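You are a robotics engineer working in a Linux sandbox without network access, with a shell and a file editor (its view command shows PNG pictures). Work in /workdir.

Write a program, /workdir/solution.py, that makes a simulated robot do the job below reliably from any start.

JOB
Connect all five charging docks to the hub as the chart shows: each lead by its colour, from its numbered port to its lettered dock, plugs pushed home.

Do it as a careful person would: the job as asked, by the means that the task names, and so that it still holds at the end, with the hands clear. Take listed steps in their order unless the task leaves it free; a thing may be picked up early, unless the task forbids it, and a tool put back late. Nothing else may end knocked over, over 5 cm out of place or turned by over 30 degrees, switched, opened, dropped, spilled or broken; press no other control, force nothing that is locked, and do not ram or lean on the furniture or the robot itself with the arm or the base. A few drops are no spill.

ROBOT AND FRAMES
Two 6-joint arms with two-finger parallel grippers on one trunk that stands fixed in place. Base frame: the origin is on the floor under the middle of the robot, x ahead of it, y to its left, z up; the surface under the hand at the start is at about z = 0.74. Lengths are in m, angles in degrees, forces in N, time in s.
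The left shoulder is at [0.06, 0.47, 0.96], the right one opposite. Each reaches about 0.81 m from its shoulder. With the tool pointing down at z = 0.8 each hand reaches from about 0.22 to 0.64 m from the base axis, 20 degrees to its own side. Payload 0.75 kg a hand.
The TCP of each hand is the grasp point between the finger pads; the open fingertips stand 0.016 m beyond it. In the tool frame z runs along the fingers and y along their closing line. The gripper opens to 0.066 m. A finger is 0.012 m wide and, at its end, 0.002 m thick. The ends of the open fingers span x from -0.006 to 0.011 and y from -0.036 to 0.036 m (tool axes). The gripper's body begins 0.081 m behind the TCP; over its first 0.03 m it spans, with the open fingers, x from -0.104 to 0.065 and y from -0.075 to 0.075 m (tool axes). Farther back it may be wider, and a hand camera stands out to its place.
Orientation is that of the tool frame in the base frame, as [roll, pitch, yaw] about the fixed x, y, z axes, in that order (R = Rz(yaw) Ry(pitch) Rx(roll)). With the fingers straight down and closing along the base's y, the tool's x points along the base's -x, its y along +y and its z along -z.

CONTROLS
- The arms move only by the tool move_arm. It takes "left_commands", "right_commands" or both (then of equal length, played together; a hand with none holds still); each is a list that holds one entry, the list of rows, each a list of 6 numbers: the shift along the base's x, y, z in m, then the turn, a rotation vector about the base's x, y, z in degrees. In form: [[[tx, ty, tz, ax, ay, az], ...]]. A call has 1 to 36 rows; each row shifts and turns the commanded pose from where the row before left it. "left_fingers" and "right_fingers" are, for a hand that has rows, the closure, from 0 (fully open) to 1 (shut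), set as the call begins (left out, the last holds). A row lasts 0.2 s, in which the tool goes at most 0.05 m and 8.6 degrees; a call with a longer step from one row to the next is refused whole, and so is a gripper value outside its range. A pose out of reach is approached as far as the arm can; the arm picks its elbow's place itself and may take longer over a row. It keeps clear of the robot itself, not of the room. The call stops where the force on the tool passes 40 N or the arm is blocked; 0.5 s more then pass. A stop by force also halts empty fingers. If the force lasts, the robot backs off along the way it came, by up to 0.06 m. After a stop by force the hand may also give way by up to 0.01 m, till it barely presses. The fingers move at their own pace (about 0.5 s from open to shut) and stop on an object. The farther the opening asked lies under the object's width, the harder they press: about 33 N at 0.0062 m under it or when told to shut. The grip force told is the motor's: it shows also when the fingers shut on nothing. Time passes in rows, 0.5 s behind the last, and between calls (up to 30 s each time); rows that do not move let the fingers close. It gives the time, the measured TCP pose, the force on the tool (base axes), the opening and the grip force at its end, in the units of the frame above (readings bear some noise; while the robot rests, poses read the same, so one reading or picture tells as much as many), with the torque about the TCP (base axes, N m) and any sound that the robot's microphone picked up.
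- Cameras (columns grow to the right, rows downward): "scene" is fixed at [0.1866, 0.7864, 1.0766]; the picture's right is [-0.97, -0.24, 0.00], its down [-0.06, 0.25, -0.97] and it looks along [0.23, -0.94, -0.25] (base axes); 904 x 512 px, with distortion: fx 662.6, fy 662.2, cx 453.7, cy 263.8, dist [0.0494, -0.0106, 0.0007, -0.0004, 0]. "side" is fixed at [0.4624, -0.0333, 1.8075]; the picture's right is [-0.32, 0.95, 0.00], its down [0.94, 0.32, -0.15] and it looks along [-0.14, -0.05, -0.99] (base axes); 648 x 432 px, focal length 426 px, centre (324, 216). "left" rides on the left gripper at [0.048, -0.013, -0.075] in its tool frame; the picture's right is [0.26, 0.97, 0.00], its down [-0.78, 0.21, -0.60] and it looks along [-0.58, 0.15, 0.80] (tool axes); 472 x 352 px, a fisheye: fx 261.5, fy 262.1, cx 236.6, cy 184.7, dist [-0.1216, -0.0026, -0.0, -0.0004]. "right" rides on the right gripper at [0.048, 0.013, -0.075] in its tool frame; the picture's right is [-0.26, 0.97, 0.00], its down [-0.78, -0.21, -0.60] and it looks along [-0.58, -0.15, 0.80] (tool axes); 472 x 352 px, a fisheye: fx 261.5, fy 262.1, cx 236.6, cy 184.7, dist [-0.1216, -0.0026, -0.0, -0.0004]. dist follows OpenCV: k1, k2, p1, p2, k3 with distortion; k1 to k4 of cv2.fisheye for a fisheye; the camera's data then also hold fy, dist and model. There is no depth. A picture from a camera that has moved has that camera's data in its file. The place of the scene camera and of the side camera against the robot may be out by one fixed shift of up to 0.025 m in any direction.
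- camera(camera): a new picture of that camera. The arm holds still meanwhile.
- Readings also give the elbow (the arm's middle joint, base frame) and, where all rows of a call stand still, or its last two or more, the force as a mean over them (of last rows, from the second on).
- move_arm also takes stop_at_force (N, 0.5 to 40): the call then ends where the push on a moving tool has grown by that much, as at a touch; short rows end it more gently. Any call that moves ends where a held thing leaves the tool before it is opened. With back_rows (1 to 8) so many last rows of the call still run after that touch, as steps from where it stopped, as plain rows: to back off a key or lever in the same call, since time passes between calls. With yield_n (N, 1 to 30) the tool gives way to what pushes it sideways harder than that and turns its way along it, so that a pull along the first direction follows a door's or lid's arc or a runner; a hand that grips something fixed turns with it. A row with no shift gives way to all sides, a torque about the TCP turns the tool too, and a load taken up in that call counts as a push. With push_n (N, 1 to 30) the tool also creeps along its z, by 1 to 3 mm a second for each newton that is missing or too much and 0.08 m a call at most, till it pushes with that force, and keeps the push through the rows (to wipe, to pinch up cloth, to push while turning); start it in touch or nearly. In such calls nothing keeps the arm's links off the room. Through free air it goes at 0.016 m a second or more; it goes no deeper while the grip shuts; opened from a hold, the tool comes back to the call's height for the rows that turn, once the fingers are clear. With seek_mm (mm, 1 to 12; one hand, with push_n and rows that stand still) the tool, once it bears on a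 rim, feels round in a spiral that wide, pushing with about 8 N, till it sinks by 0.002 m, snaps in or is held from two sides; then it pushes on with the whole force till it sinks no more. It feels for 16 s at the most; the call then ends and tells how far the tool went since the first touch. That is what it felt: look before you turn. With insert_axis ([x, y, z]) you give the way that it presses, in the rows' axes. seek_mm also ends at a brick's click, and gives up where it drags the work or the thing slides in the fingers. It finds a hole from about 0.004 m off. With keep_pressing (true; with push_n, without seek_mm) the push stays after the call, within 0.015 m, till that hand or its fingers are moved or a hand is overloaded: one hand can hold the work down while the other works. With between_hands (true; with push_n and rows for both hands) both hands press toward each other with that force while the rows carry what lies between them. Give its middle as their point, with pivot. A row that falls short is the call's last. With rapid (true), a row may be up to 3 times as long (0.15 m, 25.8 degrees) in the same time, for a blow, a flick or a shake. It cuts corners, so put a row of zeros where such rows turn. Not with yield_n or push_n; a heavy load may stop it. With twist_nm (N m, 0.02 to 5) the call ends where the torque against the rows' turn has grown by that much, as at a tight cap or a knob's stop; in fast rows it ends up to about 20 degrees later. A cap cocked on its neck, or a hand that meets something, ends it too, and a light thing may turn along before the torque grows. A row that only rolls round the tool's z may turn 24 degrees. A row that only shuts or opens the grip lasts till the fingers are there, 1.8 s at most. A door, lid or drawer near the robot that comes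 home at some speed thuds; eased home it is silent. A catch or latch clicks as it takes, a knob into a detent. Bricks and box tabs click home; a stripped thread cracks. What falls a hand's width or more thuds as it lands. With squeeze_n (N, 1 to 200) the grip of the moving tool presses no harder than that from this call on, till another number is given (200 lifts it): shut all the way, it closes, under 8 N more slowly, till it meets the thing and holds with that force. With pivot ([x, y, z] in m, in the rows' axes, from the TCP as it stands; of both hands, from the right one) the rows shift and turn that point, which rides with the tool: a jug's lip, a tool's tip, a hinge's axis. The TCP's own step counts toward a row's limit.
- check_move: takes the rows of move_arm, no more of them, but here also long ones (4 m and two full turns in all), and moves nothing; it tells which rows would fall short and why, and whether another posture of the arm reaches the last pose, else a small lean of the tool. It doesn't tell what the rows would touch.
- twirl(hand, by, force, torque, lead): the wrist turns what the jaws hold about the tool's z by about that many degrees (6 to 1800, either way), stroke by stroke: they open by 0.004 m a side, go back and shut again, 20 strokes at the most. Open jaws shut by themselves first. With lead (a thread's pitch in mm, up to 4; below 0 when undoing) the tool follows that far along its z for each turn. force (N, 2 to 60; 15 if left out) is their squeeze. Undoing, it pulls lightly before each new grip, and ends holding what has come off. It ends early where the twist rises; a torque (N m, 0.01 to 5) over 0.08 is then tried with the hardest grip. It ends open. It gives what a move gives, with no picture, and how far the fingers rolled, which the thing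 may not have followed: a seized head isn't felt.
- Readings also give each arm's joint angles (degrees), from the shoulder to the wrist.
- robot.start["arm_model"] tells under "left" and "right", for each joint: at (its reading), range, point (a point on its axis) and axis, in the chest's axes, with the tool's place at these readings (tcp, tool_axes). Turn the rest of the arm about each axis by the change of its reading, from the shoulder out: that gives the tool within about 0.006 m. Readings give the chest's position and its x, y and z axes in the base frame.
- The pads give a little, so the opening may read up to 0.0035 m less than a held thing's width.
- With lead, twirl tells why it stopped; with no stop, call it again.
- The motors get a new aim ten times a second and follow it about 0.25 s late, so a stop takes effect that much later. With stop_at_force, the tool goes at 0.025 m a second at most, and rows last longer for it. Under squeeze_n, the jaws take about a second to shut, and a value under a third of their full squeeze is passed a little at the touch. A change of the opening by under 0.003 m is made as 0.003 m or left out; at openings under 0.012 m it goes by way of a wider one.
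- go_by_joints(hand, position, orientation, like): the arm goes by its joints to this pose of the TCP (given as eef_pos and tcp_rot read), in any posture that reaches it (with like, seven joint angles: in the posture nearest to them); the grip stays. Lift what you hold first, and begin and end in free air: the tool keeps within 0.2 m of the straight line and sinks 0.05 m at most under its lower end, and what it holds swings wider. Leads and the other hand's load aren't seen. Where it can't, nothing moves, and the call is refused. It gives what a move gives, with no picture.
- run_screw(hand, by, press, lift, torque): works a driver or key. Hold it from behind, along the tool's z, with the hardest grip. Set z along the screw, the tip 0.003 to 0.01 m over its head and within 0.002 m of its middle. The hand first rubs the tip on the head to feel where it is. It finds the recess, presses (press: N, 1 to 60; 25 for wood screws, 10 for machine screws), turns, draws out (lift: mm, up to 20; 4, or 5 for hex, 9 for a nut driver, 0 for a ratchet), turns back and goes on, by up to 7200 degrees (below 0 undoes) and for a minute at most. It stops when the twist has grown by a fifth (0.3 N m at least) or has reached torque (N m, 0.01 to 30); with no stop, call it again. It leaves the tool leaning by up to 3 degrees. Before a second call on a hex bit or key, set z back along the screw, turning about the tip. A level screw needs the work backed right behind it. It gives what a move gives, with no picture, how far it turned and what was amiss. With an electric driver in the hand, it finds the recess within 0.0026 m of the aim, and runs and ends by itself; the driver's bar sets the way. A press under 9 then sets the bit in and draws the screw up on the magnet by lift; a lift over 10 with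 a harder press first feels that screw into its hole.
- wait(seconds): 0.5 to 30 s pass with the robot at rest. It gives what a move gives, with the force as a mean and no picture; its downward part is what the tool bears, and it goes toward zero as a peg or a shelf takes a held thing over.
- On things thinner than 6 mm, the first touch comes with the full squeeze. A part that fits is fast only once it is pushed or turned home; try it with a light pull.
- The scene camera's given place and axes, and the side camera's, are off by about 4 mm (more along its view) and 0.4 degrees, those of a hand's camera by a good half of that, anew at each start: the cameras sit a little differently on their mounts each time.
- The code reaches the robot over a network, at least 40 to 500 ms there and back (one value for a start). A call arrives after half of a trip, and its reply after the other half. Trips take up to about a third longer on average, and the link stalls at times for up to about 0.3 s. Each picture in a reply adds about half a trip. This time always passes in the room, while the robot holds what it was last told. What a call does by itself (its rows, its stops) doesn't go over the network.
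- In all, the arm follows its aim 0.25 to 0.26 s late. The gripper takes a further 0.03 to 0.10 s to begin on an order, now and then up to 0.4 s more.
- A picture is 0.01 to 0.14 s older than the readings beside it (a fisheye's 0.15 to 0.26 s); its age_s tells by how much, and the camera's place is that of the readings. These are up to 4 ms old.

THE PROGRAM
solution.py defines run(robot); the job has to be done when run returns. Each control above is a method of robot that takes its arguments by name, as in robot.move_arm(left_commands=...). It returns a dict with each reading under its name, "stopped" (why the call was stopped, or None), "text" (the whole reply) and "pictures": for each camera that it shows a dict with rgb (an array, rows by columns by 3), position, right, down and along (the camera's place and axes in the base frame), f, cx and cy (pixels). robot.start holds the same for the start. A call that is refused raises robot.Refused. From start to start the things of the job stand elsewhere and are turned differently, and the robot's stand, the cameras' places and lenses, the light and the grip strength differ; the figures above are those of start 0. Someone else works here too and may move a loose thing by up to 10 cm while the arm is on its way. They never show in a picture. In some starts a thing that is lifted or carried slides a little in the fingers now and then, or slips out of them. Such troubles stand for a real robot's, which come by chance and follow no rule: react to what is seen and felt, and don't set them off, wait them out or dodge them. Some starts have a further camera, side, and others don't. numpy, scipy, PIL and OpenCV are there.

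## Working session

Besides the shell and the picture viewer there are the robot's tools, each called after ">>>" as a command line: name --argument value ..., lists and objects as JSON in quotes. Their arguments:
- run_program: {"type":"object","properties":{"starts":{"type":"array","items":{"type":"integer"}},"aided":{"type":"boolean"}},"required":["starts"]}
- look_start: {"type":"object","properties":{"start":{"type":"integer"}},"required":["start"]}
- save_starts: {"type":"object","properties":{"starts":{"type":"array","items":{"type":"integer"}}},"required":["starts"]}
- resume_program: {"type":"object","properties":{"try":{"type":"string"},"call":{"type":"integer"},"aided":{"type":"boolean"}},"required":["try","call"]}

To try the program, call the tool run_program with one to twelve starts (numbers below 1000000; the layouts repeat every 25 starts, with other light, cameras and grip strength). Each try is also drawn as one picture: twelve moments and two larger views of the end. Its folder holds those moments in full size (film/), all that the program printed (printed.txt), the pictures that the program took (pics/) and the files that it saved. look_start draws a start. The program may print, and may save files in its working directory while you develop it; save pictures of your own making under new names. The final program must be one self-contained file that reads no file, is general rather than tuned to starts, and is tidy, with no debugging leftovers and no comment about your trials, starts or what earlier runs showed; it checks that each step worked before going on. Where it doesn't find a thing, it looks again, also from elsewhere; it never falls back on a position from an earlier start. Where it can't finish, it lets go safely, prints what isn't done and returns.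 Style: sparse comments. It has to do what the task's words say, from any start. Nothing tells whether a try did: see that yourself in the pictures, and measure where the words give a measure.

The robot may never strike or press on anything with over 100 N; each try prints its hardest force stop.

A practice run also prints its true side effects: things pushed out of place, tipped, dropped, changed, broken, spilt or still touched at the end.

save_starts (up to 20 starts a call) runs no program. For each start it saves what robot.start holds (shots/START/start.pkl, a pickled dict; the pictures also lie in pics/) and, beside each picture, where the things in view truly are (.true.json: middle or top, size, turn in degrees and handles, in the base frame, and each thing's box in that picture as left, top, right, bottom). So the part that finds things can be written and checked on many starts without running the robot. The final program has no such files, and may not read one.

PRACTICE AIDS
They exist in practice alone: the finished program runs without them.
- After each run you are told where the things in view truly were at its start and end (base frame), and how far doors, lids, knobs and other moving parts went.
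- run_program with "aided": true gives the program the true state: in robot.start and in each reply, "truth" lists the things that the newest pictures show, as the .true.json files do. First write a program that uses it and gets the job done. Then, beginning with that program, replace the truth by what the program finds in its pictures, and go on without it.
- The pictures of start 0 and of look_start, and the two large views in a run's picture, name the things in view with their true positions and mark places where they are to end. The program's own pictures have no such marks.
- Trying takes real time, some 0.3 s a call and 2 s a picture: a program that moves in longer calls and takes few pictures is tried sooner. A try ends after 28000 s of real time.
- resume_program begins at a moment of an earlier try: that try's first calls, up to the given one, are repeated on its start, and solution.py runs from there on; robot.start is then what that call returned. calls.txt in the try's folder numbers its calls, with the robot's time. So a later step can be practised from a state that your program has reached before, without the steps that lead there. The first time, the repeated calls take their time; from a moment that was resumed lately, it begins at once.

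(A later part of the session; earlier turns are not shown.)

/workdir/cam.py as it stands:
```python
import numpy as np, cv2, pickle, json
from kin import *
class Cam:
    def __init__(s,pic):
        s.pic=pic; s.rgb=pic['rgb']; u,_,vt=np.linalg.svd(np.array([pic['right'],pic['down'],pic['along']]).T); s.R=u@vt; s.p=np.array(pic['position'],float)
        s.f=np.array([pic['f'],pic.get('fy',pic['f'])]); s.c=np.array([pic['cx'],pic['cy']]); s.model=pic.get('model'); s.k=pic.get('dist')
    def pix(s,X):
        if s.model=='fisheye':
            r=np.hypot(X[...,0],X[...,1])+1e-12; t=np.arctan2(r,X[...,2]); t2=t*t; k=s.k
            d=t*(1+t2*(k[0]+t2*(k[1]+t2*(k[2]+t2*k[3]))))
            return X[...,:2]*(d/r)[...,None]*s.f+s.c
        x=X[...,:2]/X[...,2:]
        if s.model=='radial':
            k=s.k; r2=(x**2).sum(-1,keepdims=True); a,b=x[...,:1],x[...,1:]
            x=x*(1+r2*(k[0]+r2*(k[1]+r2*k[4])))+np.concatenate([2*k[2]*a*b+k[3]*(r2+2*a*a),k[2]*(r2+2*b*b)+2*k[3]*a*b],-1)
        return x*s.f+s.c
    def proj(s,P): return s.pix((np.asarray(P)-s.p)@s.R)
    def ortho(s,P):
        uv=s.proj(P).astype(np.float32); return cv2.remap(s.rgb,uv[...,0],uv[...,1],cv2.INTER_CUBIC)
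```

```bash
cd /workdir; cat trk0.py; cat f1.py; cat f2.py; cat solution.py
```

```text
from cam import *
TZ=0.74
def seg(a,b,step):
    a,b=np.array(a,float),np.array(b,float); L=np.linalg.norm(b-a); n=max(1,int(round(L/step)))
    t=(np.arange(n)+.5)/n; return a+t[:,None]*(b-a),np.tile((b-a)/L,(n,1))
G0=dict(xf=0.525,xb=0.590,w=0.025,h=0.792,hz=0.774,hr=0.003,hxf=0.525,hxb=0.600,hy=-0.0075,hw=0.095,hh=0.797,pz=0.772,py=-0.0075,pp=0.036,pw=0.0065,ph=0.003,br=0.007,dz=0.74,hbz=0.74)
DY=[0.25,0.16,-0.175,-0.265,-0.355]
def model(g):
    """rows: P,T,O(bright side; for ridges zero),N1,N2,kind"""
    E=[]
    def add(P,T,O,n1,n2,kind):
        for p,t in zip(P,T): E.append(np.r_[p,t,O(p) if callable(O) else O,n1,n2,kind])
    boxes=[((g['xf'],y-g['w'],g['dz']),(g['xb'],y+g['w'],g['h']),1) for y in DY]+[((g['hxf'],g['hy']-g['hw'],g['hbz']),(g['hxb'],g['hy']+g['hw'],g['hh']),-1)]
    I=np.eye(3)
    for lo,hi,pol in boxes:
        B=np.array([lo,hi])
        for a in range(3):
            b,c=(a+1)%3,(a+2)%3
            for i in (0,1):
                for j in (0,1):
                    p=np.zeros((2,3)); p[:,a]=B[:,a]; p[:,b]=B[i,b]; p[:,c]=B[j,c]
                    n1,n2=I[b]*(2*i-1),I[c]*(2*j-1)
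                    n=12 if pol>0 or a!=1 else 40
                    P,T=seg(p[0],p[1],np.linalg.norm(p[1]-p[0])/n); add(P[1:-1],T[1:-1],-pol*(n1+n2),n1,n2,0)
    F=-I[0]
    for y in DY:
        for a in np.arange(12)*np.pi/6:
            o=np.array([0,np.cos(a),np.sin(a)]); add([np.array([g['xf'],y,g['hz']])+g['hr']*o],[np.cross(F,o)],o,F,F,0)
    for k in range(5):
        y=g['py']+(2-k)*g['pp']; c=[(g['hxf'],y+a*g['pw'],g['pz']+b*g['ph']) for a,b in ((1,1),(1,-1),(-1,-1),(-1,1),(1,1))]
        for i in range(4):
            P,T=seg(c[i],c[i+1],np.linalg.norm(np.subtract(c[i],c[i+1]))/(5 if i%2 else 3)); add(P,T,np.cross(F,T[0]),F,F,1)
    return np.array(E),[(b[0],b[1]) for b in boxes]
def visible(c,E,boxes,mask):
    P=E[:,:3]; d=c.p-P; u=d/np.linalg.norm(d,axis=1)[:,None]
    a=(u*E[:,9:12]).sum(1); b=(u*E[:,12:15]).sum(1); flat=(E[:,9:12]==E[:,12:15]).all(1)
    ok=np.where(flat,a>0.3,(a*b<0)&(np.maximum(a,b)>0.15))
    for lo,hi in boxes:
        t0=(np.array(lo)+1e-3-P)/d; t1=(np.array(hi)-1e-3-P)/d
        tn=np.minimum(t0,t1).max(1); tf=np.maximum(t0,t1).min(1); ok&=~((tn<tf)&(tf>0))
    uv=c.proj(P); h,w=mask.shape; x=np.clip(uv[:,0].round().astype(int),0,w-1); y=np.clip(uv[:,1].round().astype(int),0,h-1)
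    return ok&mask[y,x]&((P-c.p)@c.R[:,2]>0.02)
def normals(c,E):
    uv=c.proj(E[:,:3]); t=c.proj(E[:,:3]+1e-4*E[:,3:6])-uv; t/=np.linalg.norm(t,axis=1)[:,None]+1e-12
    n=np.c_[-t[:,1],t[:,0]]; o=c.proj(E[:,:3]+1e-4*E[:,6:9])-uv
    return uv,t,n*np.sign((n*o).sum(1)+1e-15)[:,None]
def search(img,uv,t,n,kind,reach):
    from scipy.ndimage import gaussian_filter1d as gf
    s=np.arange(-reach-4,reach+4.01,0.25)
    pr=0
    for k in (-1,0,1):
        q=(uv[:,None]+s[None,:,None]*n[:,None]+k*0.8*t[:,None]).astype(np.float32); pr=pr+cv2.remap(img,q[...,0],q[...,1],cv2.INTER_CUBIC)/3
    r=np.where(kind[:,None]==0,gf(pr,2.5,order=1)*4,-kind[:,None]*gf(pr,3,order=2)*16)[:,16:-16]; s=s[16:-16]
    i=(r*np.exp(-0.5*(s/reach)**2))[:,1:-1].argmax(1)+1; j=np.arange(len(i)); a,b,d=r[j,i-1],r[j,i],r[j,i+1]
    pk=(b>=a)&(b>=d)
    return s[i]+0.25*np.clip(0.5*(a-d)/(a-2*b+d-1e-9),-1,1),np.where(pk,b,0)
def fit(c,E,boxes,mask,img,reaches=(6,4,3,2,1.5)):
    for reach in reaches:
        v=visible(c,E,boxes,mask); e=E[v]; uv,t,n=normals(c,e); off,st=search(img,uv,t,n,e[:,15],reach)
        tgt=uv+off[:,None]*n; w0=np.clip(st/4,0,1)**2
        for it in range(4):
            X=(e[:,:3]-c.p)@c.R; u=c.pix(X); r=((u-tgt)*n).sum(1)
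            g=np.stack([((c.pix(X+1e-5*d)-u)*n).sum(1)/1e-5 for d in np.eye(3)],1)@c.R.T
            J=np.c_[-g,np.cross(g,e[:,:3]-c.p)]; w=w0/(1+(r/(0.25*reach))**2)**2
            dx=-np.linalg.solve(J.T@(J*w[:,None])+np.diag([1e4]*3+[300]*3),J.T@(w*r)); c.p=c.p+dx[:3]; c.R=rot(dx[3:])@c.R
    return v,tgt,n,w,r
def coarse(c,E,boxes,mask,img,span=7,K=5):
    g=cv2.GaussianBlur(img,(0,0),1.2); gx=cv2.Sobel(g,cv2.CV_32F,1,0)/8; gy=cv2.Sobel(g,cv2.CV_32F,0,1)/8
    m=np.hypot(gx,gy); k=np.minimum(m/4,1)/(m+1e-6)*mask; gx=cv2.GaussianBlur(gx*k,(0,0),2); gy=cv2.GaussianBlur(gy*k,(0,0),2)
    e=E[visible(c,E,boxes,mask)&(E[:,15]==0)]; uv,t,n=normals(c,e); a=np.radians(np.arange(-span,span+.1,0.8))
    W=np.stack(np.meshgrid(a,a,a[::2]),-1).reshape(-1,3); X=(e[:,:3]-c.p)@c.R
    U=c.pix(np.einsum('kji,nj->kni',Rot.from_rotvec(W).as_matrix(),X)).astype(np.float32)
    sc=(cv2.remap(gx,U[...,0],U[...,1],1)*n[:,0]+cv2.remap(gy,U[...,0],U[...,1],1)*n[:,1]).sum(1)
    R0,p0=c.R,c.p; best=None
    for _ in range(K):
        i=sc.argmax(); sc[np.linalg.norm(W-W[i],axis=1)<0.04]=-1e9
        c.R=R0@rot(W[i]); c.p=p0; o=fit(c,E,boxes,mask,img,(8,6,4,3,2,1.5)); s=o[3].sum()
        if best is None or s>best[0]: best=(s,c.R,c.p)
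    c.R,c.p=best[1:]
def gray(c): return np.sqrt(c.rgb[...,0].astype(np.float32))*16
from cam import *
from scipy.optimize import least_squares
np.set_printoptions(precision=1,suppress=True,linewidth=200)
L=pickle.load(open('runs/005_start0/log.pkl','rb'))['log']
def toolcam(l):
    h=l['cam']; r=l['read']; c=Cam(l['pic']); R=Rot.from_euler('xyz',r[h+'_tcp_rot'],degrees=True).as_matrix()
    c.p=R.T@(c.p-r[h+'_eef_pos']); c.R=R.T@c.R; return c
c=toolcam(L[0])
def tri(obs):
    f=lambda x: np.concatenate([c.proj(np.array([x[0],s*(w/2+x[1]),x[2]]))-uv for s,w,uv in obs])
    r=least_squares(f,[0,0,0.]); return r.x*1000,r.fun
print('tipnear',tri([(-1,.066,(155.5,154)),(1,.066,(311,115.5)),(-1,.0299,(194.5,143)),(1,.0299,(267.5,124)),(-1,.0099,(217.5,136.5)),(1,.0099,(243,129.5))]))
print('tipfar',tri([(-1,.066,(163.5,171)),(1,.066,(313.5,137)),(-1,.0299,(201.5,161)),(-1,.0099,(224,156))]))
print('neck',tri([(-1,.066,(79,228)),(1,.066,(389,163)),(-1,.0299,(123,219)),(1,.0299,(313,179)),(-1,.0099,(163,213)),(1,.0099,(266,190))]))
print('neck2',tri([(-1,.066,(51,287)),(-1,.0299,(96,294)),(-1,.0099,(139,297)),(1,.0299,(358,256)),(1,.066,(440,225))]))
print('neck2out',tri([(-1,.066,(28,279)),(-1,.0299,(51,286)),(-1,.0099,(72,291)),(1,.0299,(444,228)),(1,.0099,(406,247))]))
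print('farend',tri([(-1,.066,(147,340)),(-1,.0299,(191,345)),(1,.066,(381,311)),(1,.0299,(331,332))]))
print('baseout',tri([(-1,.066,(21,306)),(-1,.0299,(42,320)),(-1,.0099,(61,331)),(1,.0299,(463,277)),(1,.0099,(427,308))]))
print('bumpout',tri([(-1,.066,(29,231)),(-1,.0299,(52,226)),(-1,.0099,(75,221)),(1,.0299,(415,151)),(1,.0099,(372,159))]))
from trk0 import *
from scipy.optimize import least_squares
np.set_printoptions(precision=1,suppress=True,linewidth=200)
L=pickle.load(open('runs/005_start0/log.pkl','rb'))['log']
def toolcam(pic,r,h):
    c=Cam(pic); R=Rot.from_euler('xyz',r[h+'_tcp_rot'],degrees=True).as_matrix()
    c.p=R.T@(c.p-r[h+'_eef_pos']); c.R=R.T@c.R; return c
V=[(toolcam(l['pic'],l['read'],l['cam']),l['read'][l['cam']+'_width'],l['cam']) for l in L[:12] if l['read'][l['cam']+'_width']>0.005]
for i in range(27):
    s=pickle.load(open(f'shots/{i}/start.pkl','rb'))
    for h in ('left','right'):
        if i or True: V.append((toolcam(s['pictures'][h],s,h),0.066,h if i==0 else h+str(i)))
ids=sorted({v[2] for v in V}); mount={k:np.zeros(6) for k in ids}
x=np.array([6.9,0.5,15.8, 17.5,24,-36.7, -2.3,0,15.8, -27.8,6.8,-51.6])/1000
def elems(x,w):
    a,b,c,d=x.reshape(4,3); P=[];T=[];O=[]
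    for s in (-1,1):
        for p,q,ts,o in ((a,b,np.linspace(.06,.7,14),(1,1,0.5)),(c,d,np.linspace(.04,.8,20),(-1,-1,0.2)),(a*[1,0,1]+c*[0,1,0],c,np.linspace(.25,.75,4),(0,-1,1))):
            for t in ts:
                P.append((p+t*(q-p)+[0,w/2,0])*[1,s,1]); T.append((q-p)*[1,s,1]/np.linalg.norm(q-p)); O.append(np.multiply(o,[1,s,1]))
    return np.c_[P,T,O]
imgs=[cv2.GaussianBlur(np.sqrt(v[0].rgb.astype(np.float32).mean(2))*16,(0,0),0.5) for v in V]; base=[(v[0].R,v[0].p) for v in V]
for reach in (10,8,8,6,4,3,3,2,2,2,2):
    N=12+6*len(ids); H=np.zeros((N,N)); b=np.zeros(N); tw=ss=0
    for (c,w,k),img,(R0,p0) in zip(V,imgs,base):
        c.R=rot(mount[k][3:])@R0; c.p=p0+mount[k][:3]
        e=elems(x,w); dE=np.stack([(elems(x+1e-5*d,w)[:,:3]-e[:,:3])/1e-5 for d in np.eye(12)],-1)
        uv,t,n=normals(c,e); off,st=search(img,uv,t,n,np.zeros(len(e)),reach); r=-off; wt=np.clip(st/10,0,1)**2/(1+(r/(0.4*reach))**2)**2
        if w<0.025: wt[np.sign(e[:,1])==np.sign(c.p[1])]*=np.r_[np.ones(14),np.zeros(24)]
        X=(e[:,:3]-c.p)@c.R; gg=np.stack([((c.pix(X+1e-5*d)-uv)*n).sum(1)/1e-5 for d in np.eye(3)],1)@c.R.T
        J=np.c_[np.einsum('ni,nik->nk',gg,dE),-gg,np.cross(gg,e[:,:3]-c.p)]; ix=np.r_[np.arange(12),12+6*ids.index(k)+np.arange(6)]
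        H[np.ix_(ix,ix)]+=J.T@(J*wt[:,None]); b[ix]+=J.T@(wt*r); tw+=wt.sum(); ss+=(wt*r*r).sum()
    for i,k in enumerate(ids):
        j=12+6*i+np.arange(6); pw=np.array([1/0.0015**2]*3+[1/0.003**2]*3); H[j,j]+=pw; b[j]+=pw*mount[k]
    H[np.arange(12),np.arange(12)]+=1e5; H[[2,8,5,11],[2,8,5,11]]+=1e12
    d=-np.linalg.solve(H,b); x+=d[:12]
    for i,k in enumerate(ids): mount[k]+=d[12+6*i:][:6]
print(tw,np.sqrt(ss/tw),x.reshape(4,3)*1000)
M=np.array([mount[k] for k in ids]); print('sd',M.std(0)*1000,'mean',M.mean(0)*1000, mount['left']*1000,mount['right']*1000)
for h in ('left','right'):
    G=np.array([b_[1] for b_,v in zip(base,V) if v[2].startswith(h)]); A=np.array([v[0].p for v in V if v[2].startswith(h)])
    print(h,'given',G.mean(0)*1000,G.std(0)*1000,'fit',A.mean(0)*1000,A.std(0)*1000)
a,b_,c_,d=x.reshape(4,3)*1000
bump=[(18+7.5*np.cos(t),y,-46.5+10*np.sin(t)) for t in np.radians([-90,-55,-20,15,50,90]) for y in (5,25.5)]
HULLS=[[a,a*[1,0,1],c_,c_+[0,1,0],b_,(17.5,5,-36.7),d,(-27.8,26,-51.6),(-28,7,-57),(16.5,26,-56.5)],bump,[(17,7,-55),(17,26.5,-55),(17.5,26.5,-70),(17.5,8,-70),(-27,9,-55),(-27,26,-55),(-25,12,-70)]]
def fmask(c,w):
    m=np.zeros(c.rgb.shape[:2],np.uint8)
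    for s in (-1,1):
        for hull in HULLS:
            X=((np.array(hull)/1000+[0,w/2,0])*[1,s,1]-c.p)@c.R; X=X/X[:,2:]
            X=X[cv2.convexHull(X[:,:2].astype(np.float32),returnPoints=False)[:,0]]; X/=np.linalg.norm(X,axis=1)[:,None]
            t=np.linspace(0,1,8)[:,None]; D=(X[:,None]*(1-t)+np.roll(X,-1,0)[:,None]*t).reshape(-1,3)
            cv2.fillPoly(m,[c.pix(D).round().astype(np.int32)],1)
    return m
out=[]
for i in (0,2,4,5,7,9):
    c,w,k=V[i]; im=((c.rgb[...,::-1]/255.)**0.6*255).astype(np.uint8); m=fmask(c,w); im[cv2.morphologyEx(m,cv2.MORPH_GRADIENT,np.ones((2,2)))>0]=(0,0,255); out.append(im)
cv2.imwrite('v/b.png',np.vstack([np.hstack(out[:3]),np.hstack(out[3:])]))
import numpy as np
from scipy.spatial.transform import Rotation as Rot
def rot(v): return Rot.from_rotvec(v).as_matrix()
def rvec(R): return Rot.from_matrix(R).as_rotvec()
IDX=[0,1,3,4,5,6]
class Chain:
    def __init__(s, m, chest=(0,0,0.96)):
        s.at=np.radians(np.array(m['at'])[IDX]); s.pt=np.array(m['point'])[IDX]+chest
        ax=np.array(m['axis'])[IDX]; s.ax=ax/np.linalg.norm(ax,axis=1)[:,None]
        s.p=np.array(m['tcp'])+chest; u,_,vt=np.linalg.svd(np.array(m['tool_axes']).T); s.R=u@vt
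    def fk(s,q):
        R=np.eye(3); t=np.zeros(3); A=[];Pp=[]
        for i in range(6):
            A.append(R@s.ax[i]); Pp.append(R@s.pt[i]+t)
            Ri=rot(s.ax[i]*(q[i]-s.at[i])); t=t+R@(s.pt[i]-Ri@s.pt[i]); R=R@Ri
        p=R@s.p+t; A=np.array(A)
        return p,R@s.R,np.vstack([np.cross(A,p-np.array(Pp)).T,A.T])
    def ik(s,p,R,q):
        q=np.array(q,float)
        for _ in range(50):
            p1,R1,J=s.fk(q); e=np.r_[p-p1,rvec(R@R1.T)]
            if np.abs(e).max()<1e-7: break
            d=np.linalg.solve(J.T@J+1e-6*np.eye(6),J.T@e); q+=d*min(1,0.3/np.abs(d).max())
        return q
import numpy as np, time, pickle
from scipy.spatial.transform import Rotation as Rot
def down(yaw=0, pitch=0, roll=0):
    return Rot.from_euler('z', yaw, degrees=True)*Rot.from_euler('x', roll, degrees=True)*Rot.from_euler('y', -pitch, degrees=True)*Rot.from_euler('xyz',[180,0,180],degrees=True)
class P:
    def __init__(s, robot):
        s.robot=robot; st=robot.start; s.last=st; s.log=[]; s.n=0
        s.cmd = {h: [np.array(st[h+'_eef_pos']), Rot.from_euler('xyz', st[h+'_tcp_rot'], degrees=True)] for h in ('left','right')}
    def go(s, h, p, R=None, fingers=None, step=0.03, hold=0, quiet=False, **kw):
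        p0, R0 = s.cmd[h]
        if R is None: R=R0
        d = np.array(p) - p0
        rv = (R * R0.inv()).as_rotvec(degrees=True)
        n = int(max(1, np.ceil(np.linalg.norm(d)/step), np.ceil(np.linalg.norm(rv)/6)))
        rows = [list(d/n)+list(rv/n)]*n+[[0]*6]*hold
        a = {h+'_commands': [rows]}
        if fingers is not None: a[h+'_fingers'] = fingers
        r = s.robot.move_arm(**a, **kw); s.n+=1
        s.cmd[h] = [np.array(p), R]; s.last=r
        e=(Rot.from_euler('xyz', r[h+'_tcp_rot'], degrees=True)*R.inv()).as_rotvec(degrees=True)
        if not quiet: print(s.n, h[0], np.round(p,4), 'err', np.round((np.array(r[h+'_eef_pos'])-p)*1000,1), np.round(e,1), 'F', r[h+'_wrist_force'], 'w', r[h+'_width'], r[h+'_finger_force'], r['stopped'] or '')
        return r
    def rel(s,h,d,**kw):
        return s.go(h,s.cmd[h][0]+np.array(d),**kw)
    def pic(s, c):
        r=s.robot.camera(camera=c); s.n+=1
        s.log.append(dict(n=s.n,cam=c,pic=r['pictures'][c],truth=r.get('truth'),read={k:v for k,v in s.last.items() if k not in('pictures','truth')}))
        return r
    def save(s):
        pickle.dump(dict(log=s.log,arm=s.robot.start.get('arm_model')),open('log.pkl','wb'))
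class X:
    def __init__(s,robot,h,cp,cR,name):
        s.robot=robot; s.h=h; s.name=name; s.c=Chain(robot.start['arm_model'][h]); s.sense(robot.start); s.qc=s.c.ik(cp,cR,s.q); s.log=[]
        s.w=np.radians([0.3,0.75,0.35,0.1,0.15,0.1]); s.b=np.radians([0.05,0.6,1.15,-1.0,-0.5,0.85]); s.n=0
    def sense(s,r):
        h=s.h; s.r=r; s.p=np.array(r[h+'_eef_pos']); s.R=Rot.from_euler('xyz',r[h+'_tcp_rot'],degrees=True).as_matrix()
        s.q=s.c.ik(s.p,s.R,np.radians(np.array(r[h+'_joint angles'])[IDX])); s.J=s.c.fk(s.q)[2]; s.F=np.r_[r[h+'_wrist_force'],r[h+'_torque']]
    def send(s,qs,hold=0,**k):
        rows=[]; p0,R0,_=s.c.fk(s.qc)
        for q in qs:
            p,R,_=s.c.fk(q); rows.append(list(p-p0)+list(np.degrees(rvec(R@R0.T)))); p0,R0=p,R
        r=s.robot.move_arm(**{s.h+'_commands':[rows+[[0]*6]*hold]},**k); s.qc=qs[-1]; s.sense(r); s.n+=1
        if 'commanded pose is now' in r['text']: s.qc=s.q.copy()
        s.log.append((s.qc.copy(),s.q.copy(),s.F.copy(),s.J.copy()))
        return r
    def truth(s):
        return [(x['centre'],x['yaw'],x['tilt']) for x in s.robot.camera(camera=s.h)['truth'] if x['name']==s.name]
    def show(s,tag,ref,R,truth=False):
        print(s.n,tag,((s.p-ref)*1000).round(1),np.degrees(rvec(s.R@R.T)).round(1),'F',s.F[:3],'e',np.degrees(s.q-s.qc).round(2),s.r['stopped'] or '',[l for l in s.r['text'].split('\n') if not l.startswith(('left','right','chest','time'))] or '',s.truth() if truth else '')
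    def step(s,p,R,learn=True):
        qt=s.c.ik(p,R,s.q); d=qt-s.q; q0=s.q.copy()
        s.send([qt-s.b+np.clip(d/np.radians(0.1),-1,1)*s.w])
        if learn:
            mv=np.abs(s.q-q0)>np.radians(0.08); s.b=s.b+0.4*np.where(mv,s.q-s.qc+np.sign(s.q-q0)*s.w-s.b,s.q-qt)
def from_log(robot,run,n,h,name):
    m=[m for m in pickle.load(open('/workdir/runs/%s/log.pkl'%run,'rb'))['moves'] if m['n']==n][0]
    return X(robot,h,m['cp'],m['cR'],name)
np.set_printoptions(suppress=True,linewidth=200)
def run(robot):
    x=from_log(robot,'005_start0',49,'right','yellow flat plug'); R=down(0.5,35).as_matrix(); ref=np.array([0.4977,-0.0564,0.7868])
    for d in (-10,-8,-6,-4,-2.5,-1):
        x.step(ref+[d/1000,0,0],R); x.show('a',ref,R)
    for d in (1,3):
        x.step(ref+[d/1000,0,0],R,False); x.show('c',ref,R,True)
    K=np.degrees(1)*np.array([1.2,1.1,1.5,0.5,1.0,0.5])
    def push(F):
        qt=x.c.ik(np.r_[x.p[0],ref[1:]],R,x.q); dq=x.J.T@np.r_[F,0,0,0]/K; dirn=np.sign(np.linalg.solve(x.J,[1,0,0,0,0,0]))
        q=qt-x.b+dq+dirn*x.w; x.send([x.qc+(q-x.qc)*t for t in (.33,.67,1)],hold=3); x.show(str(F),ref,R,True)
    for f in (3,6,10,15,20): push([f,0,0])
    if x.p[0]-ref[0]>0.005:
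        for F in ([15,8,0],[15,-8,0],[15,0,8],[15,0,-8],[5,0,0],[0,0,0]): push(F)
    pickle.dump(x.log,open('log.pkl','wb'))
```

View /workdir/start0/pics/000_side.png

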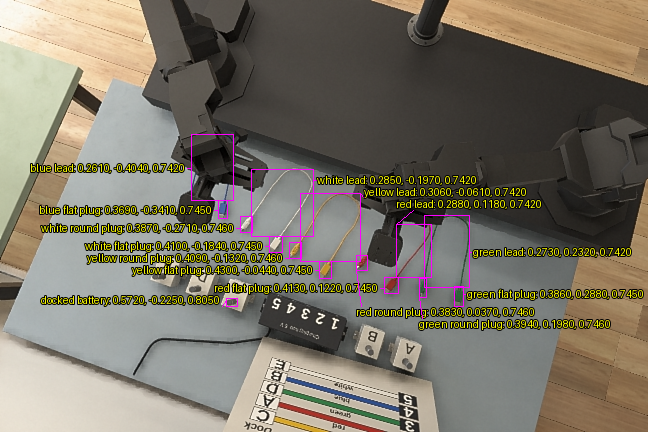

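View /workdir/start0/pics/000_scene.png

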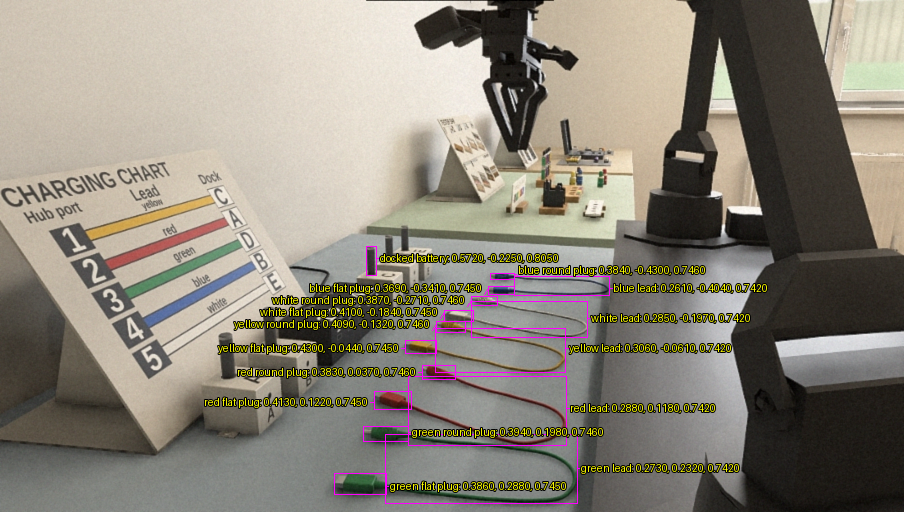

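```bash
cd /workdir; cat b2.py; ls runs runs/*/ | head -80; cat shots/3/pics/*side.true.json | head -80; ls shots/3/pics
```

```text
from trk0 import *
np.set_printoptions(precision=1,suppress=True,linewidth=200)
L=pickle.load(open('runs/004_start0/log.pkl','rb'))['log']
poses,_=pickle.load(open('poses004.pkl','rb'))
masks={}
for h in ('left','right'):
    m=np.percentile([l['pic']['rgb'].max(2) for l in L if l['cam']==h],99,axis=0)>150
    m=cv2.morphologyEx(m.astype(np.uint8),cv2.MORPH_OPEN,np.ones((5,5))); masks[h]=cv2.erode(m,np.ones((7,7)),borderValue=0)>0
g=dict(G0); keys=[k for k in g if k not in('xf','br','dz')]
C=[Cam(l['pic']) for l in L]; pri=[(c.R.copy(),c.p+[0,0.05,0]) for c in C]; imgs=[gray(c) for c in C]
for i,(c,p) in enumerate(zip(C,poses)):
    c.R,c.p=p
    if i in (4,6,8,26,27,33,28,29):
        off={'right':([-0.004,0,-0.002],[0.6,-0.5,0]),'left':([0,0,-0.004],[1.8,-1.5,-0.5])}[L[i]['cam']]
        c.p=pri[i][1]+off[0]; c.R=rot(np.radians(off[1]))@pri[i][0]
for it,reach in enumerate([5,4,4,3,3,3,2,2,2,2,1.5,1.5,1.5,1.5]):
    E,B=model(g); dE=[(model({**g,k:g[k]+1e-5})[0][:,:3]-E[:,:3])/1e-5 for k in keys]; dE=np.stack(dE,-1)
    N=len(keys)+6*len(C); H=np.zeros((N,N)); b=np.zeros(N); tot=0; ss=0
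    for i,c in enumerate(C):
        v=visible(c,E,B,masks[L[i]['cam']]); e=E[v]; uv,t,n=normals(c,e); off,st=search(imgs[i],uv,t,n,e[:,15],reach)
        X=(e[:,:3]-c.p)@c.R; r=-off; w=np.clip(st/4,0,1)**2/(1+(r/(0.4*reach))**2)**2
        gg=np.stack([((c.pix(X+1e-5*d)-uv)*n).sum(1)/1e-5 for d in np.eye(3)],1)@c.R.T
        J=np.c_[np.einsum('ni,nik->nk',gg,dE[v]),-gg,np.cross(gg,e[:,:3]-c.p)]; ix=np.r_[np.arange(len(keys)),len(keys)+6*i+np.arange(6)]
        H[np.ix_(ix,ix)]+=J.T@(J*w[:,None]); b[ix]+=J.T@(w*r); tot+=w.sum(); ss+=(w*r*r).sum()
        pw=np.array([1/0.008**2]*3+[1/0.04**2]*3); j=ix[-6:]; H[j,j]+=pw; b[j]+=pw*np.r_[c.p-pri[i][1],rvec(c.R@pri[i][0].T)]
    H[np.arange(len(keys)),np.arange(len(keys))]+=1e4
    d=-np.linalg.solve(H,b)*1.3
    for k,x in zip(keys,d): g[k]+=x
    for i,c in enumerate(C):
        x=d[len(keys)+6*i:][:6]; c.p=c.p+x[:3]; c.R=rot(x[3:])@c.R
print(tot,np.sqrt(ss/tot),{k:round(float(v),4) for k,v in g.items()})
for i,c in enumerate(C):
    h=L[i]['cam']; r=L[i]['read']; dR=c.R@pri[i][0].T; tcp=np.array(r[h+'_eef_pos'])+[0,0.05,0]
    print(i,h,np.array(r[h+'_joint angles'])[IDX],'tcp err',(c.p+dR@(tcp-pri[i][1])-tcp)*1000,np.degrees(rvec(dR)))
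pickle.dump(([(c.R,c.p) for c in C],masks,g),open('poses004b.pkl','wb'))
def ortho(P,nrm):
    S=0;W=1e-9
    for i,c in enumerate(C):
        uv=c.proj(P).astype(np.float32); d=c.p-P; D=np.linalg.norm(d,axis=-1); cs=np.clip((d@nrm)/D,0,1)
        w=cv2.remap(cv2.erode(masks[L[i]['cam']].astype(np.float32),np.ones((5,5))),uv[...,0],uv[...,1],1)*(cs**2/D**2)**2*(-d@c.R[:,2]/D>0.6)
        S=S+c.ortho(P)*w[...,None];W=W+w
    return (S/W[...,None]).astype(np.uint8)
Z,Y=np.meshgrid(np.arange(0.805,0.735,-0.0002),np.arange(0.29,-0.39,-0.0002),indexing='ij'); F=ortho(np.stack([Y*0+g['xf'],Y,Z],-1),np.array([-1,0,0]))
X,Y=np.meshgrid(np.arange(0.605,0.515,-0.0002),np.arange(0.29,-0.39,-0.0002),indexing='ij'); T=ortho(np.stack([X,Y,np.where(abs(Y)<0.115,g['hh'],g['h'])],-1),np.array([0,0,1]))
im=np.vstack([T,F])[...,::-1]; cv2.imwrite('v/b.png',np.vstack([im[:,:1700],im[:,1700:3400]]))
runs:
003_start0
004_start0
005_start0
006_start0
007_start0
008_start0

runs/003_start0/:
calls.txt
film
film.png
pics
printed.txt
solution.py

runs/004_start0/:
calls.txt
film
film.png
log.pkl
pics
printed.txt
solution.py

runs/005_start0/:
calls.txt
film
film.png
log.pkl
pics
printed.txt
solution.py

runs/006_start0/:
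calls.txt
film
film.png
log.pkl
pics
printed.txt
solution.py

runs/007_start0/:
calls.txt
film
film.png
pics
printed.txt
solution.py

runs/008_start0/:
calls.txt
film
film.png
log.pkl
pics
printed.txt
solution.py
{"time_s": 0.0, "things": [{"name": "red lead", "centre": [0.259, 0.095, 0.743], "corners": [[0.363, 0.11, 0.745], [0.214, 0.146, 0.742], [0.19, 0.083, 0.742], [0.336, 0.025, 0.746]], "top_z": 0.746, "box": [318, 124, 383, 193]}, {"name": "red flat plug", "centre": [0.384, 0.104, 0.745], "size": [0.017, 0.01, 0.047], "yaw": -106.0, "tilt": 90, "foot_top_z": [0.74, 0.75], "box": [382, 173, 397, 190]}, {"name": "red round plug", "centre": [0.357, 0.019, 0.746], "size": [0.012, 0.012, 0.048], "yaw": -108.0, "tilt": 90, "foot_top_z": [0.74, 0.752], "box": [350, 192, 363, 210]}, {"name": "blue lead", "centre": [0.346, -0.32, 0.744], "corners": [[0.453, -0.329, 0.745], [0.302, -0.262, 0.746], [0.278, -0.324, 0.744], [0.405, -0.402, 0.746]], "top_z": 0.746, "box": [229, 278, 290, 361]}, {"name": "blue flat plug", "centre": [0.472, -0.34, 0.745], "size": [0.017, 0.01, 0.047], "yaw": -120.0, "tilt": 90, "foot_top_z": [0.74, 0.75], "box": [287, 348, 299, 371]}, {"name": "blue round plug", "centre": [0.424, -0.414, 0.746], "size": [0.012, 0.012, 0.048], "yaw": -122.0, "tilt": 90, "foot_top_z": [0.74, 0.752], "box": [248, 361, 257, 383]}, {"name": "yellow lead", "centre": [0.357, 0.081, 0.742], "corners": [[0.454, 0.11, 0.745], [0.302, 0.126, 0.742], [0.292, 0.061, 0.742], [0.446, 0.018, 0.746]], "top_z": 0.746, "box": [346, 153, 414, 225]}, {"name": "yellow flat plug", "centre": [0.475, 0.104, 0.745], "size": [0.017, 0.01, 0.047], "yaw": -104.0, "tilt": 90, "foot_top_z": [0.74, 0.75], "box": [413, 197, 428, 215]}, {"name": "yellow round plug", "centre": [0.468, 0.014, 0.746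], "size": [0.012, 0.012, 0.048], "yaw": -100.0, "tilt": 90, "foot_top_z": [0.74, 0.752], "box": [386, 224, 401, 241]}, {"name": "green lead", "centre": [0.36, 0.344, 0.742], "corners": [[0.459, 0.378, 0.745], [0.298, 0.383, 0.742], [0.293, 0.322, 0.742], [0.449, 0.288, 0.746]], "top_z": 0.746, "box": [413, 76, 483, 141]}, {"name": "green flat plug", "centre": [0.482, 0.375, 0.745], "size": [0.017, 0.01, 0.047], "yaw": -97.0, "tilt": 90, "foot_top_z": [0.74, 0.75], "box": [483, 116, 499, 131]}, {"name": "green round plug", "centre": [0.471, 0.286, 0.746], "size": [0.012, 0.012, 0.048], "yaw": -97.0, "tilt": 90, "foot_top_z": [0.74, 0.752], "box": [457, 140, 473, 154]}, {"name": "white lead", "centre": [0.34, -0.256, 0.742], "corners": [[0.443, -0.267, 0.746], [0.416, -0.182, 0.745], [0.269, -0.249, 0.742], [0.288, -0.306, 0.742]], "top_z": 0.746, "box": [238, 264, 320, 324]}, {"name": "white flat plug", "centre": [0.437, -0.175, 0.745], "size": [0.017, 0.01, 0.047], "yaw": -72.0, "tilt": 90, "foot_top_z": [0.74, 0.75], "box": [320, 283, 340, 295]}, {"name": "white round plug", "centre": [0.465, -0.261, 0.746], "size": [0.012, 0.012, 0.048], "yaw": -73.0, "tilt": 90, "foot_top_z": [0.74, 0.752], "box": [304, 322, 325, 333]}, {"name": "docked battery", "centre": [0.572, -0.175, 0.805], "size": [0.014, 0.014, 0.07], "yaw": -90.0, "tilt": 180, "foot_top_z": [0.77, 0.84], "box": [376, 325, 386, 333]}]}000_left.json
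000_left.png
000_left.true.json
000_right.json
000_right.png
000_right.true.json
000_scene.json
000_scene.png
000_scene.true.json
000_side.json
000_side.png
000_side.true.json
```

```bash
cd /workdir; cat > m1.py <<'E'
import pickle,cv2,numpy as np,sys
L=pickle.load(open('runs/004_start0/log.pkl','rb'))['log']
for i,l in enumerate(L): print(i,l['cam'],l['read'][l['cam']+'_eef_pos'],l['read'][l['cam']+'_tcp_rot'], l['pic'].get('age_s'))
ims=[l['pic']['rgb'][::-1,::-1,::-1] for l in L]
ix=[0,1,2,3,4,6,8,10,12,14,16,18]
cv2.imwrite('v/b.png',np.vstack([np.hstack([ims[i] for i in ix[k:k+4]]) for k in (0,4,8)]))
L=pickle.load(open('runs/005_start0/log.pkl','rb'))['log']
L=[l for l in L if l['cam']!='scene']
for i,l in enumerate(L): print(i,l['cam'],l['read'][l['cam']+'_eef_pos'],l['read'][l['cam']+'_tcp_rot'],l['read'][l['cam']+'_width'])
ims=[l['pic']['rgb'][::-1,::-1,::-1] for l in L]
ix=list(range(12,24))
cv2.imwrite('v/c.png',np.vstack([np.hstack([ims[i] for i in ix[k:k+4]]) for k in (0,4,8)]))
E
python3 m1.py
```

```text
0 right [0.4845, -0.0557, 0.7786] [-179.6, 35.0, -179.7] 0.241
1 right [0.4496, -0.0545, 0.8098] [-178.2, 19.0, -179.2] 0.233
2 right [0.399, -0.0571, 0.7873] [-178.9, 34.3, -159.3] 0.214
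3 right [0.3965, -0.0546, 0.8758] [-179.9, 23.1, 168.3] 0.218
4 right [0.4864, -0.1205, 0.7643] [-178.6, 37.9, -171.1] 0.232
5 right [0.4498, -0.1262, 0.7938] [-179.8, 21.4, -172.2] 0.214
6 right [0.3982, -0.1263, 0.7734] [-178.5, 36.9, -151.9] 0.218
7 right [0.3957, -0.1274, 0.8685] [-178.9, 22.7, 168.6] 0.23
8 right [0.4859, -0.1992, 0.7677] [-178.8, 37.9, -171.2] 0.234
9 right [0.4492, -0.2036, 0.7992] [179.8, 21.7, -172.2] 0.216
10 right [0.3977, -0.2033, 0.7769] [-178.9, 37.0, -151.7] 0.216
11 right [0.3963, -0.2064, 0.8713] [-179.2, 22.6, 167.9] 0.218
12 right [0.4876, -0.2981, 0.7675] [-179.0, 37.9, -171.4] 0.228
13 right [0.451, -0.3021, 0.8021] [179.5, 21.4, -172.3] 0.216
14 right [0.4299, -0.3041, 0.7931] [179.0, 28.9, -164.3] 0.223
15 right [0.4277, -0.3059, 0.8886] [-178.4, 14.1, 157.0] 0.225
16 right [0.5135, -0.3718, 0.7877] [-179.7, 29.0, 178.2] 0.239
17 right [0.48, -0.3689, 0.8254] [-179.0, 13.2, 178.7] 0.234
18 right [0.428, -0.3667, 0.8044] [180.0, 27.9, -162.4] 0.22
19 right [0.4274, -0.3742, 0.9017] [-178.1, 13.2, 157.5] 0.218
20 right [0.3794, -0.3446, 0.9812] [-178.3, 2.9, 176.7] 0.223
21 left [0.484, 0.0232, 0.7823] [-179.7, 35.0, 179.3] 0.178
22 left [0.435, 0.0296, 0.8119] [178.8, 19.2, 179.7] 0.18
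23 left [0.3992, 0.0247, 0.8026] [-179.7, 35.4, -160.8] 0.185
24 left [0.3925, 0.0231, 0.8854] [179.8, 18.6, 159.3] 0.186
25 left [0.4872, 0.1014, 0.79] [-179.1, 35.1, 179.4] 0.156
26 left [0.4362, 0.109, 0.8193] [179.6, 19.2, 179.9] 0.172
27 left [0.3994, 0.1041, 0.804] [-179.6, 35.6, -160.4] 0.176
28 left [0.3935, 0.1038, 0.8891] [179.9, 18.7, 159.6] 0.178
29 left [0.4871, 0.2004, 0.7905] [-178.8, 35.4, 179.5] 0.172
30 left [0.434, 0.2086, 0.8225] [179.9, 19.0, -179.7] 0.164
31 left [0.4002, 0.2016, 0.8068] [-178.8, 35.8, -160.0] 0.168
32 left [0.3934, 0.2036, 0.8936] [-179.4, 18.8, 159.7] 0.18
33 left [0.3577, 0.1564, 0.947] [179.7, 29.7, 179.4] 0.175
0 right [0.4484, -0.298, 1.0027] [179.8, 50.4, -179.5] 0.066
1 right [0.4484, -0.298, 1.0022] [179.8, 50.3, -179.4] 0.046
2 right [0.4484, -0.2975, 1.0008] [179.9, 50.2, -179.3] 0.0299
3 right [0.4482, -0.2984, 1.0004] [179.6, 50.1, -179.8] 0.017
4 right [0.4487, -0.2984, 1.0008] [180.0, 50.4, -179.2] 0.0099
5 right [0.4482, -0.2988, 1.0] [180.0, 50.1, -179.3] 0.0
6 left [0.4504, 0.4488, 1.006] [-179.8, 49.6, -161.2] 0.066
7 left [0.4501, 0.4493, 1.0054] [-179.5, 49.6, -160.9] 0.046
8 left [0.4501, 0.449, 1.0051] [-179.4, 49.6, -160.9] 0.0299
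9 left [0.4497, 0.4497, 1.0049] [-179.6, 49.5, -160.9] 0.0161
10 left [0.4495, 0.4493, 1.0045] [-179.4, 49.4, -160.8] 0.0099
11 left [0.4494, 0.4491, 1.0043] [-179.2, 49.4, -160.7] 0.0
12 right [0.4299, -0.0441, 0.8018] [179.9, 34.8, 167.3] 0.0329
13 right [0.4259, -0.0452, 0.7698] [179.9, 34.7, 166.6] 0.0329
14 right [0.4257, -0.0431, 0.7609] [-179.6, 35.1, 166.9] 0.0329
15 right [0.4257, -0.0427, 0.7609] [-179.4, 35.2, 167.3] 0.0159
16 right [0.4277, -0.0445, 0.7987] [-179.9, 34.9, 167.3] 0.0159
17 right [0.4673, -0.0565, 0.7877] [179.9, 35.2, -180.0] 0.0159
18 right [0.486, -0.0584, 0.7878] [180.0, 34.6, 179.4] 0.0159
19 right [0.3817, -0.2708, 0.7961] [-179.6, 34.7, 165.0] 0.0329
20 right [0.3825, -0.2691, 0.7702] [179.7, 34.9, 164.5] 0.0329
21 right [0.3834, -0.2708, 0.7593] [-179.3, 35.4, 165.4] 0.0327
22 right [0.3833, -0.2693, 0.7595] [-179.6, 35.6, 165.1] 0.0106
23 right [0.3842, -0.2693, 0.8015] [179.2, 34.7, 164.0] 0.0106
24 right [0.4641, -0.3171, 0.7836] [-179.8, 35.1, -179.8] 0.0106
25 right [0.4859, -0.3148, 0.7871] [179.6, 35.0, 179.8] 0.0106
```

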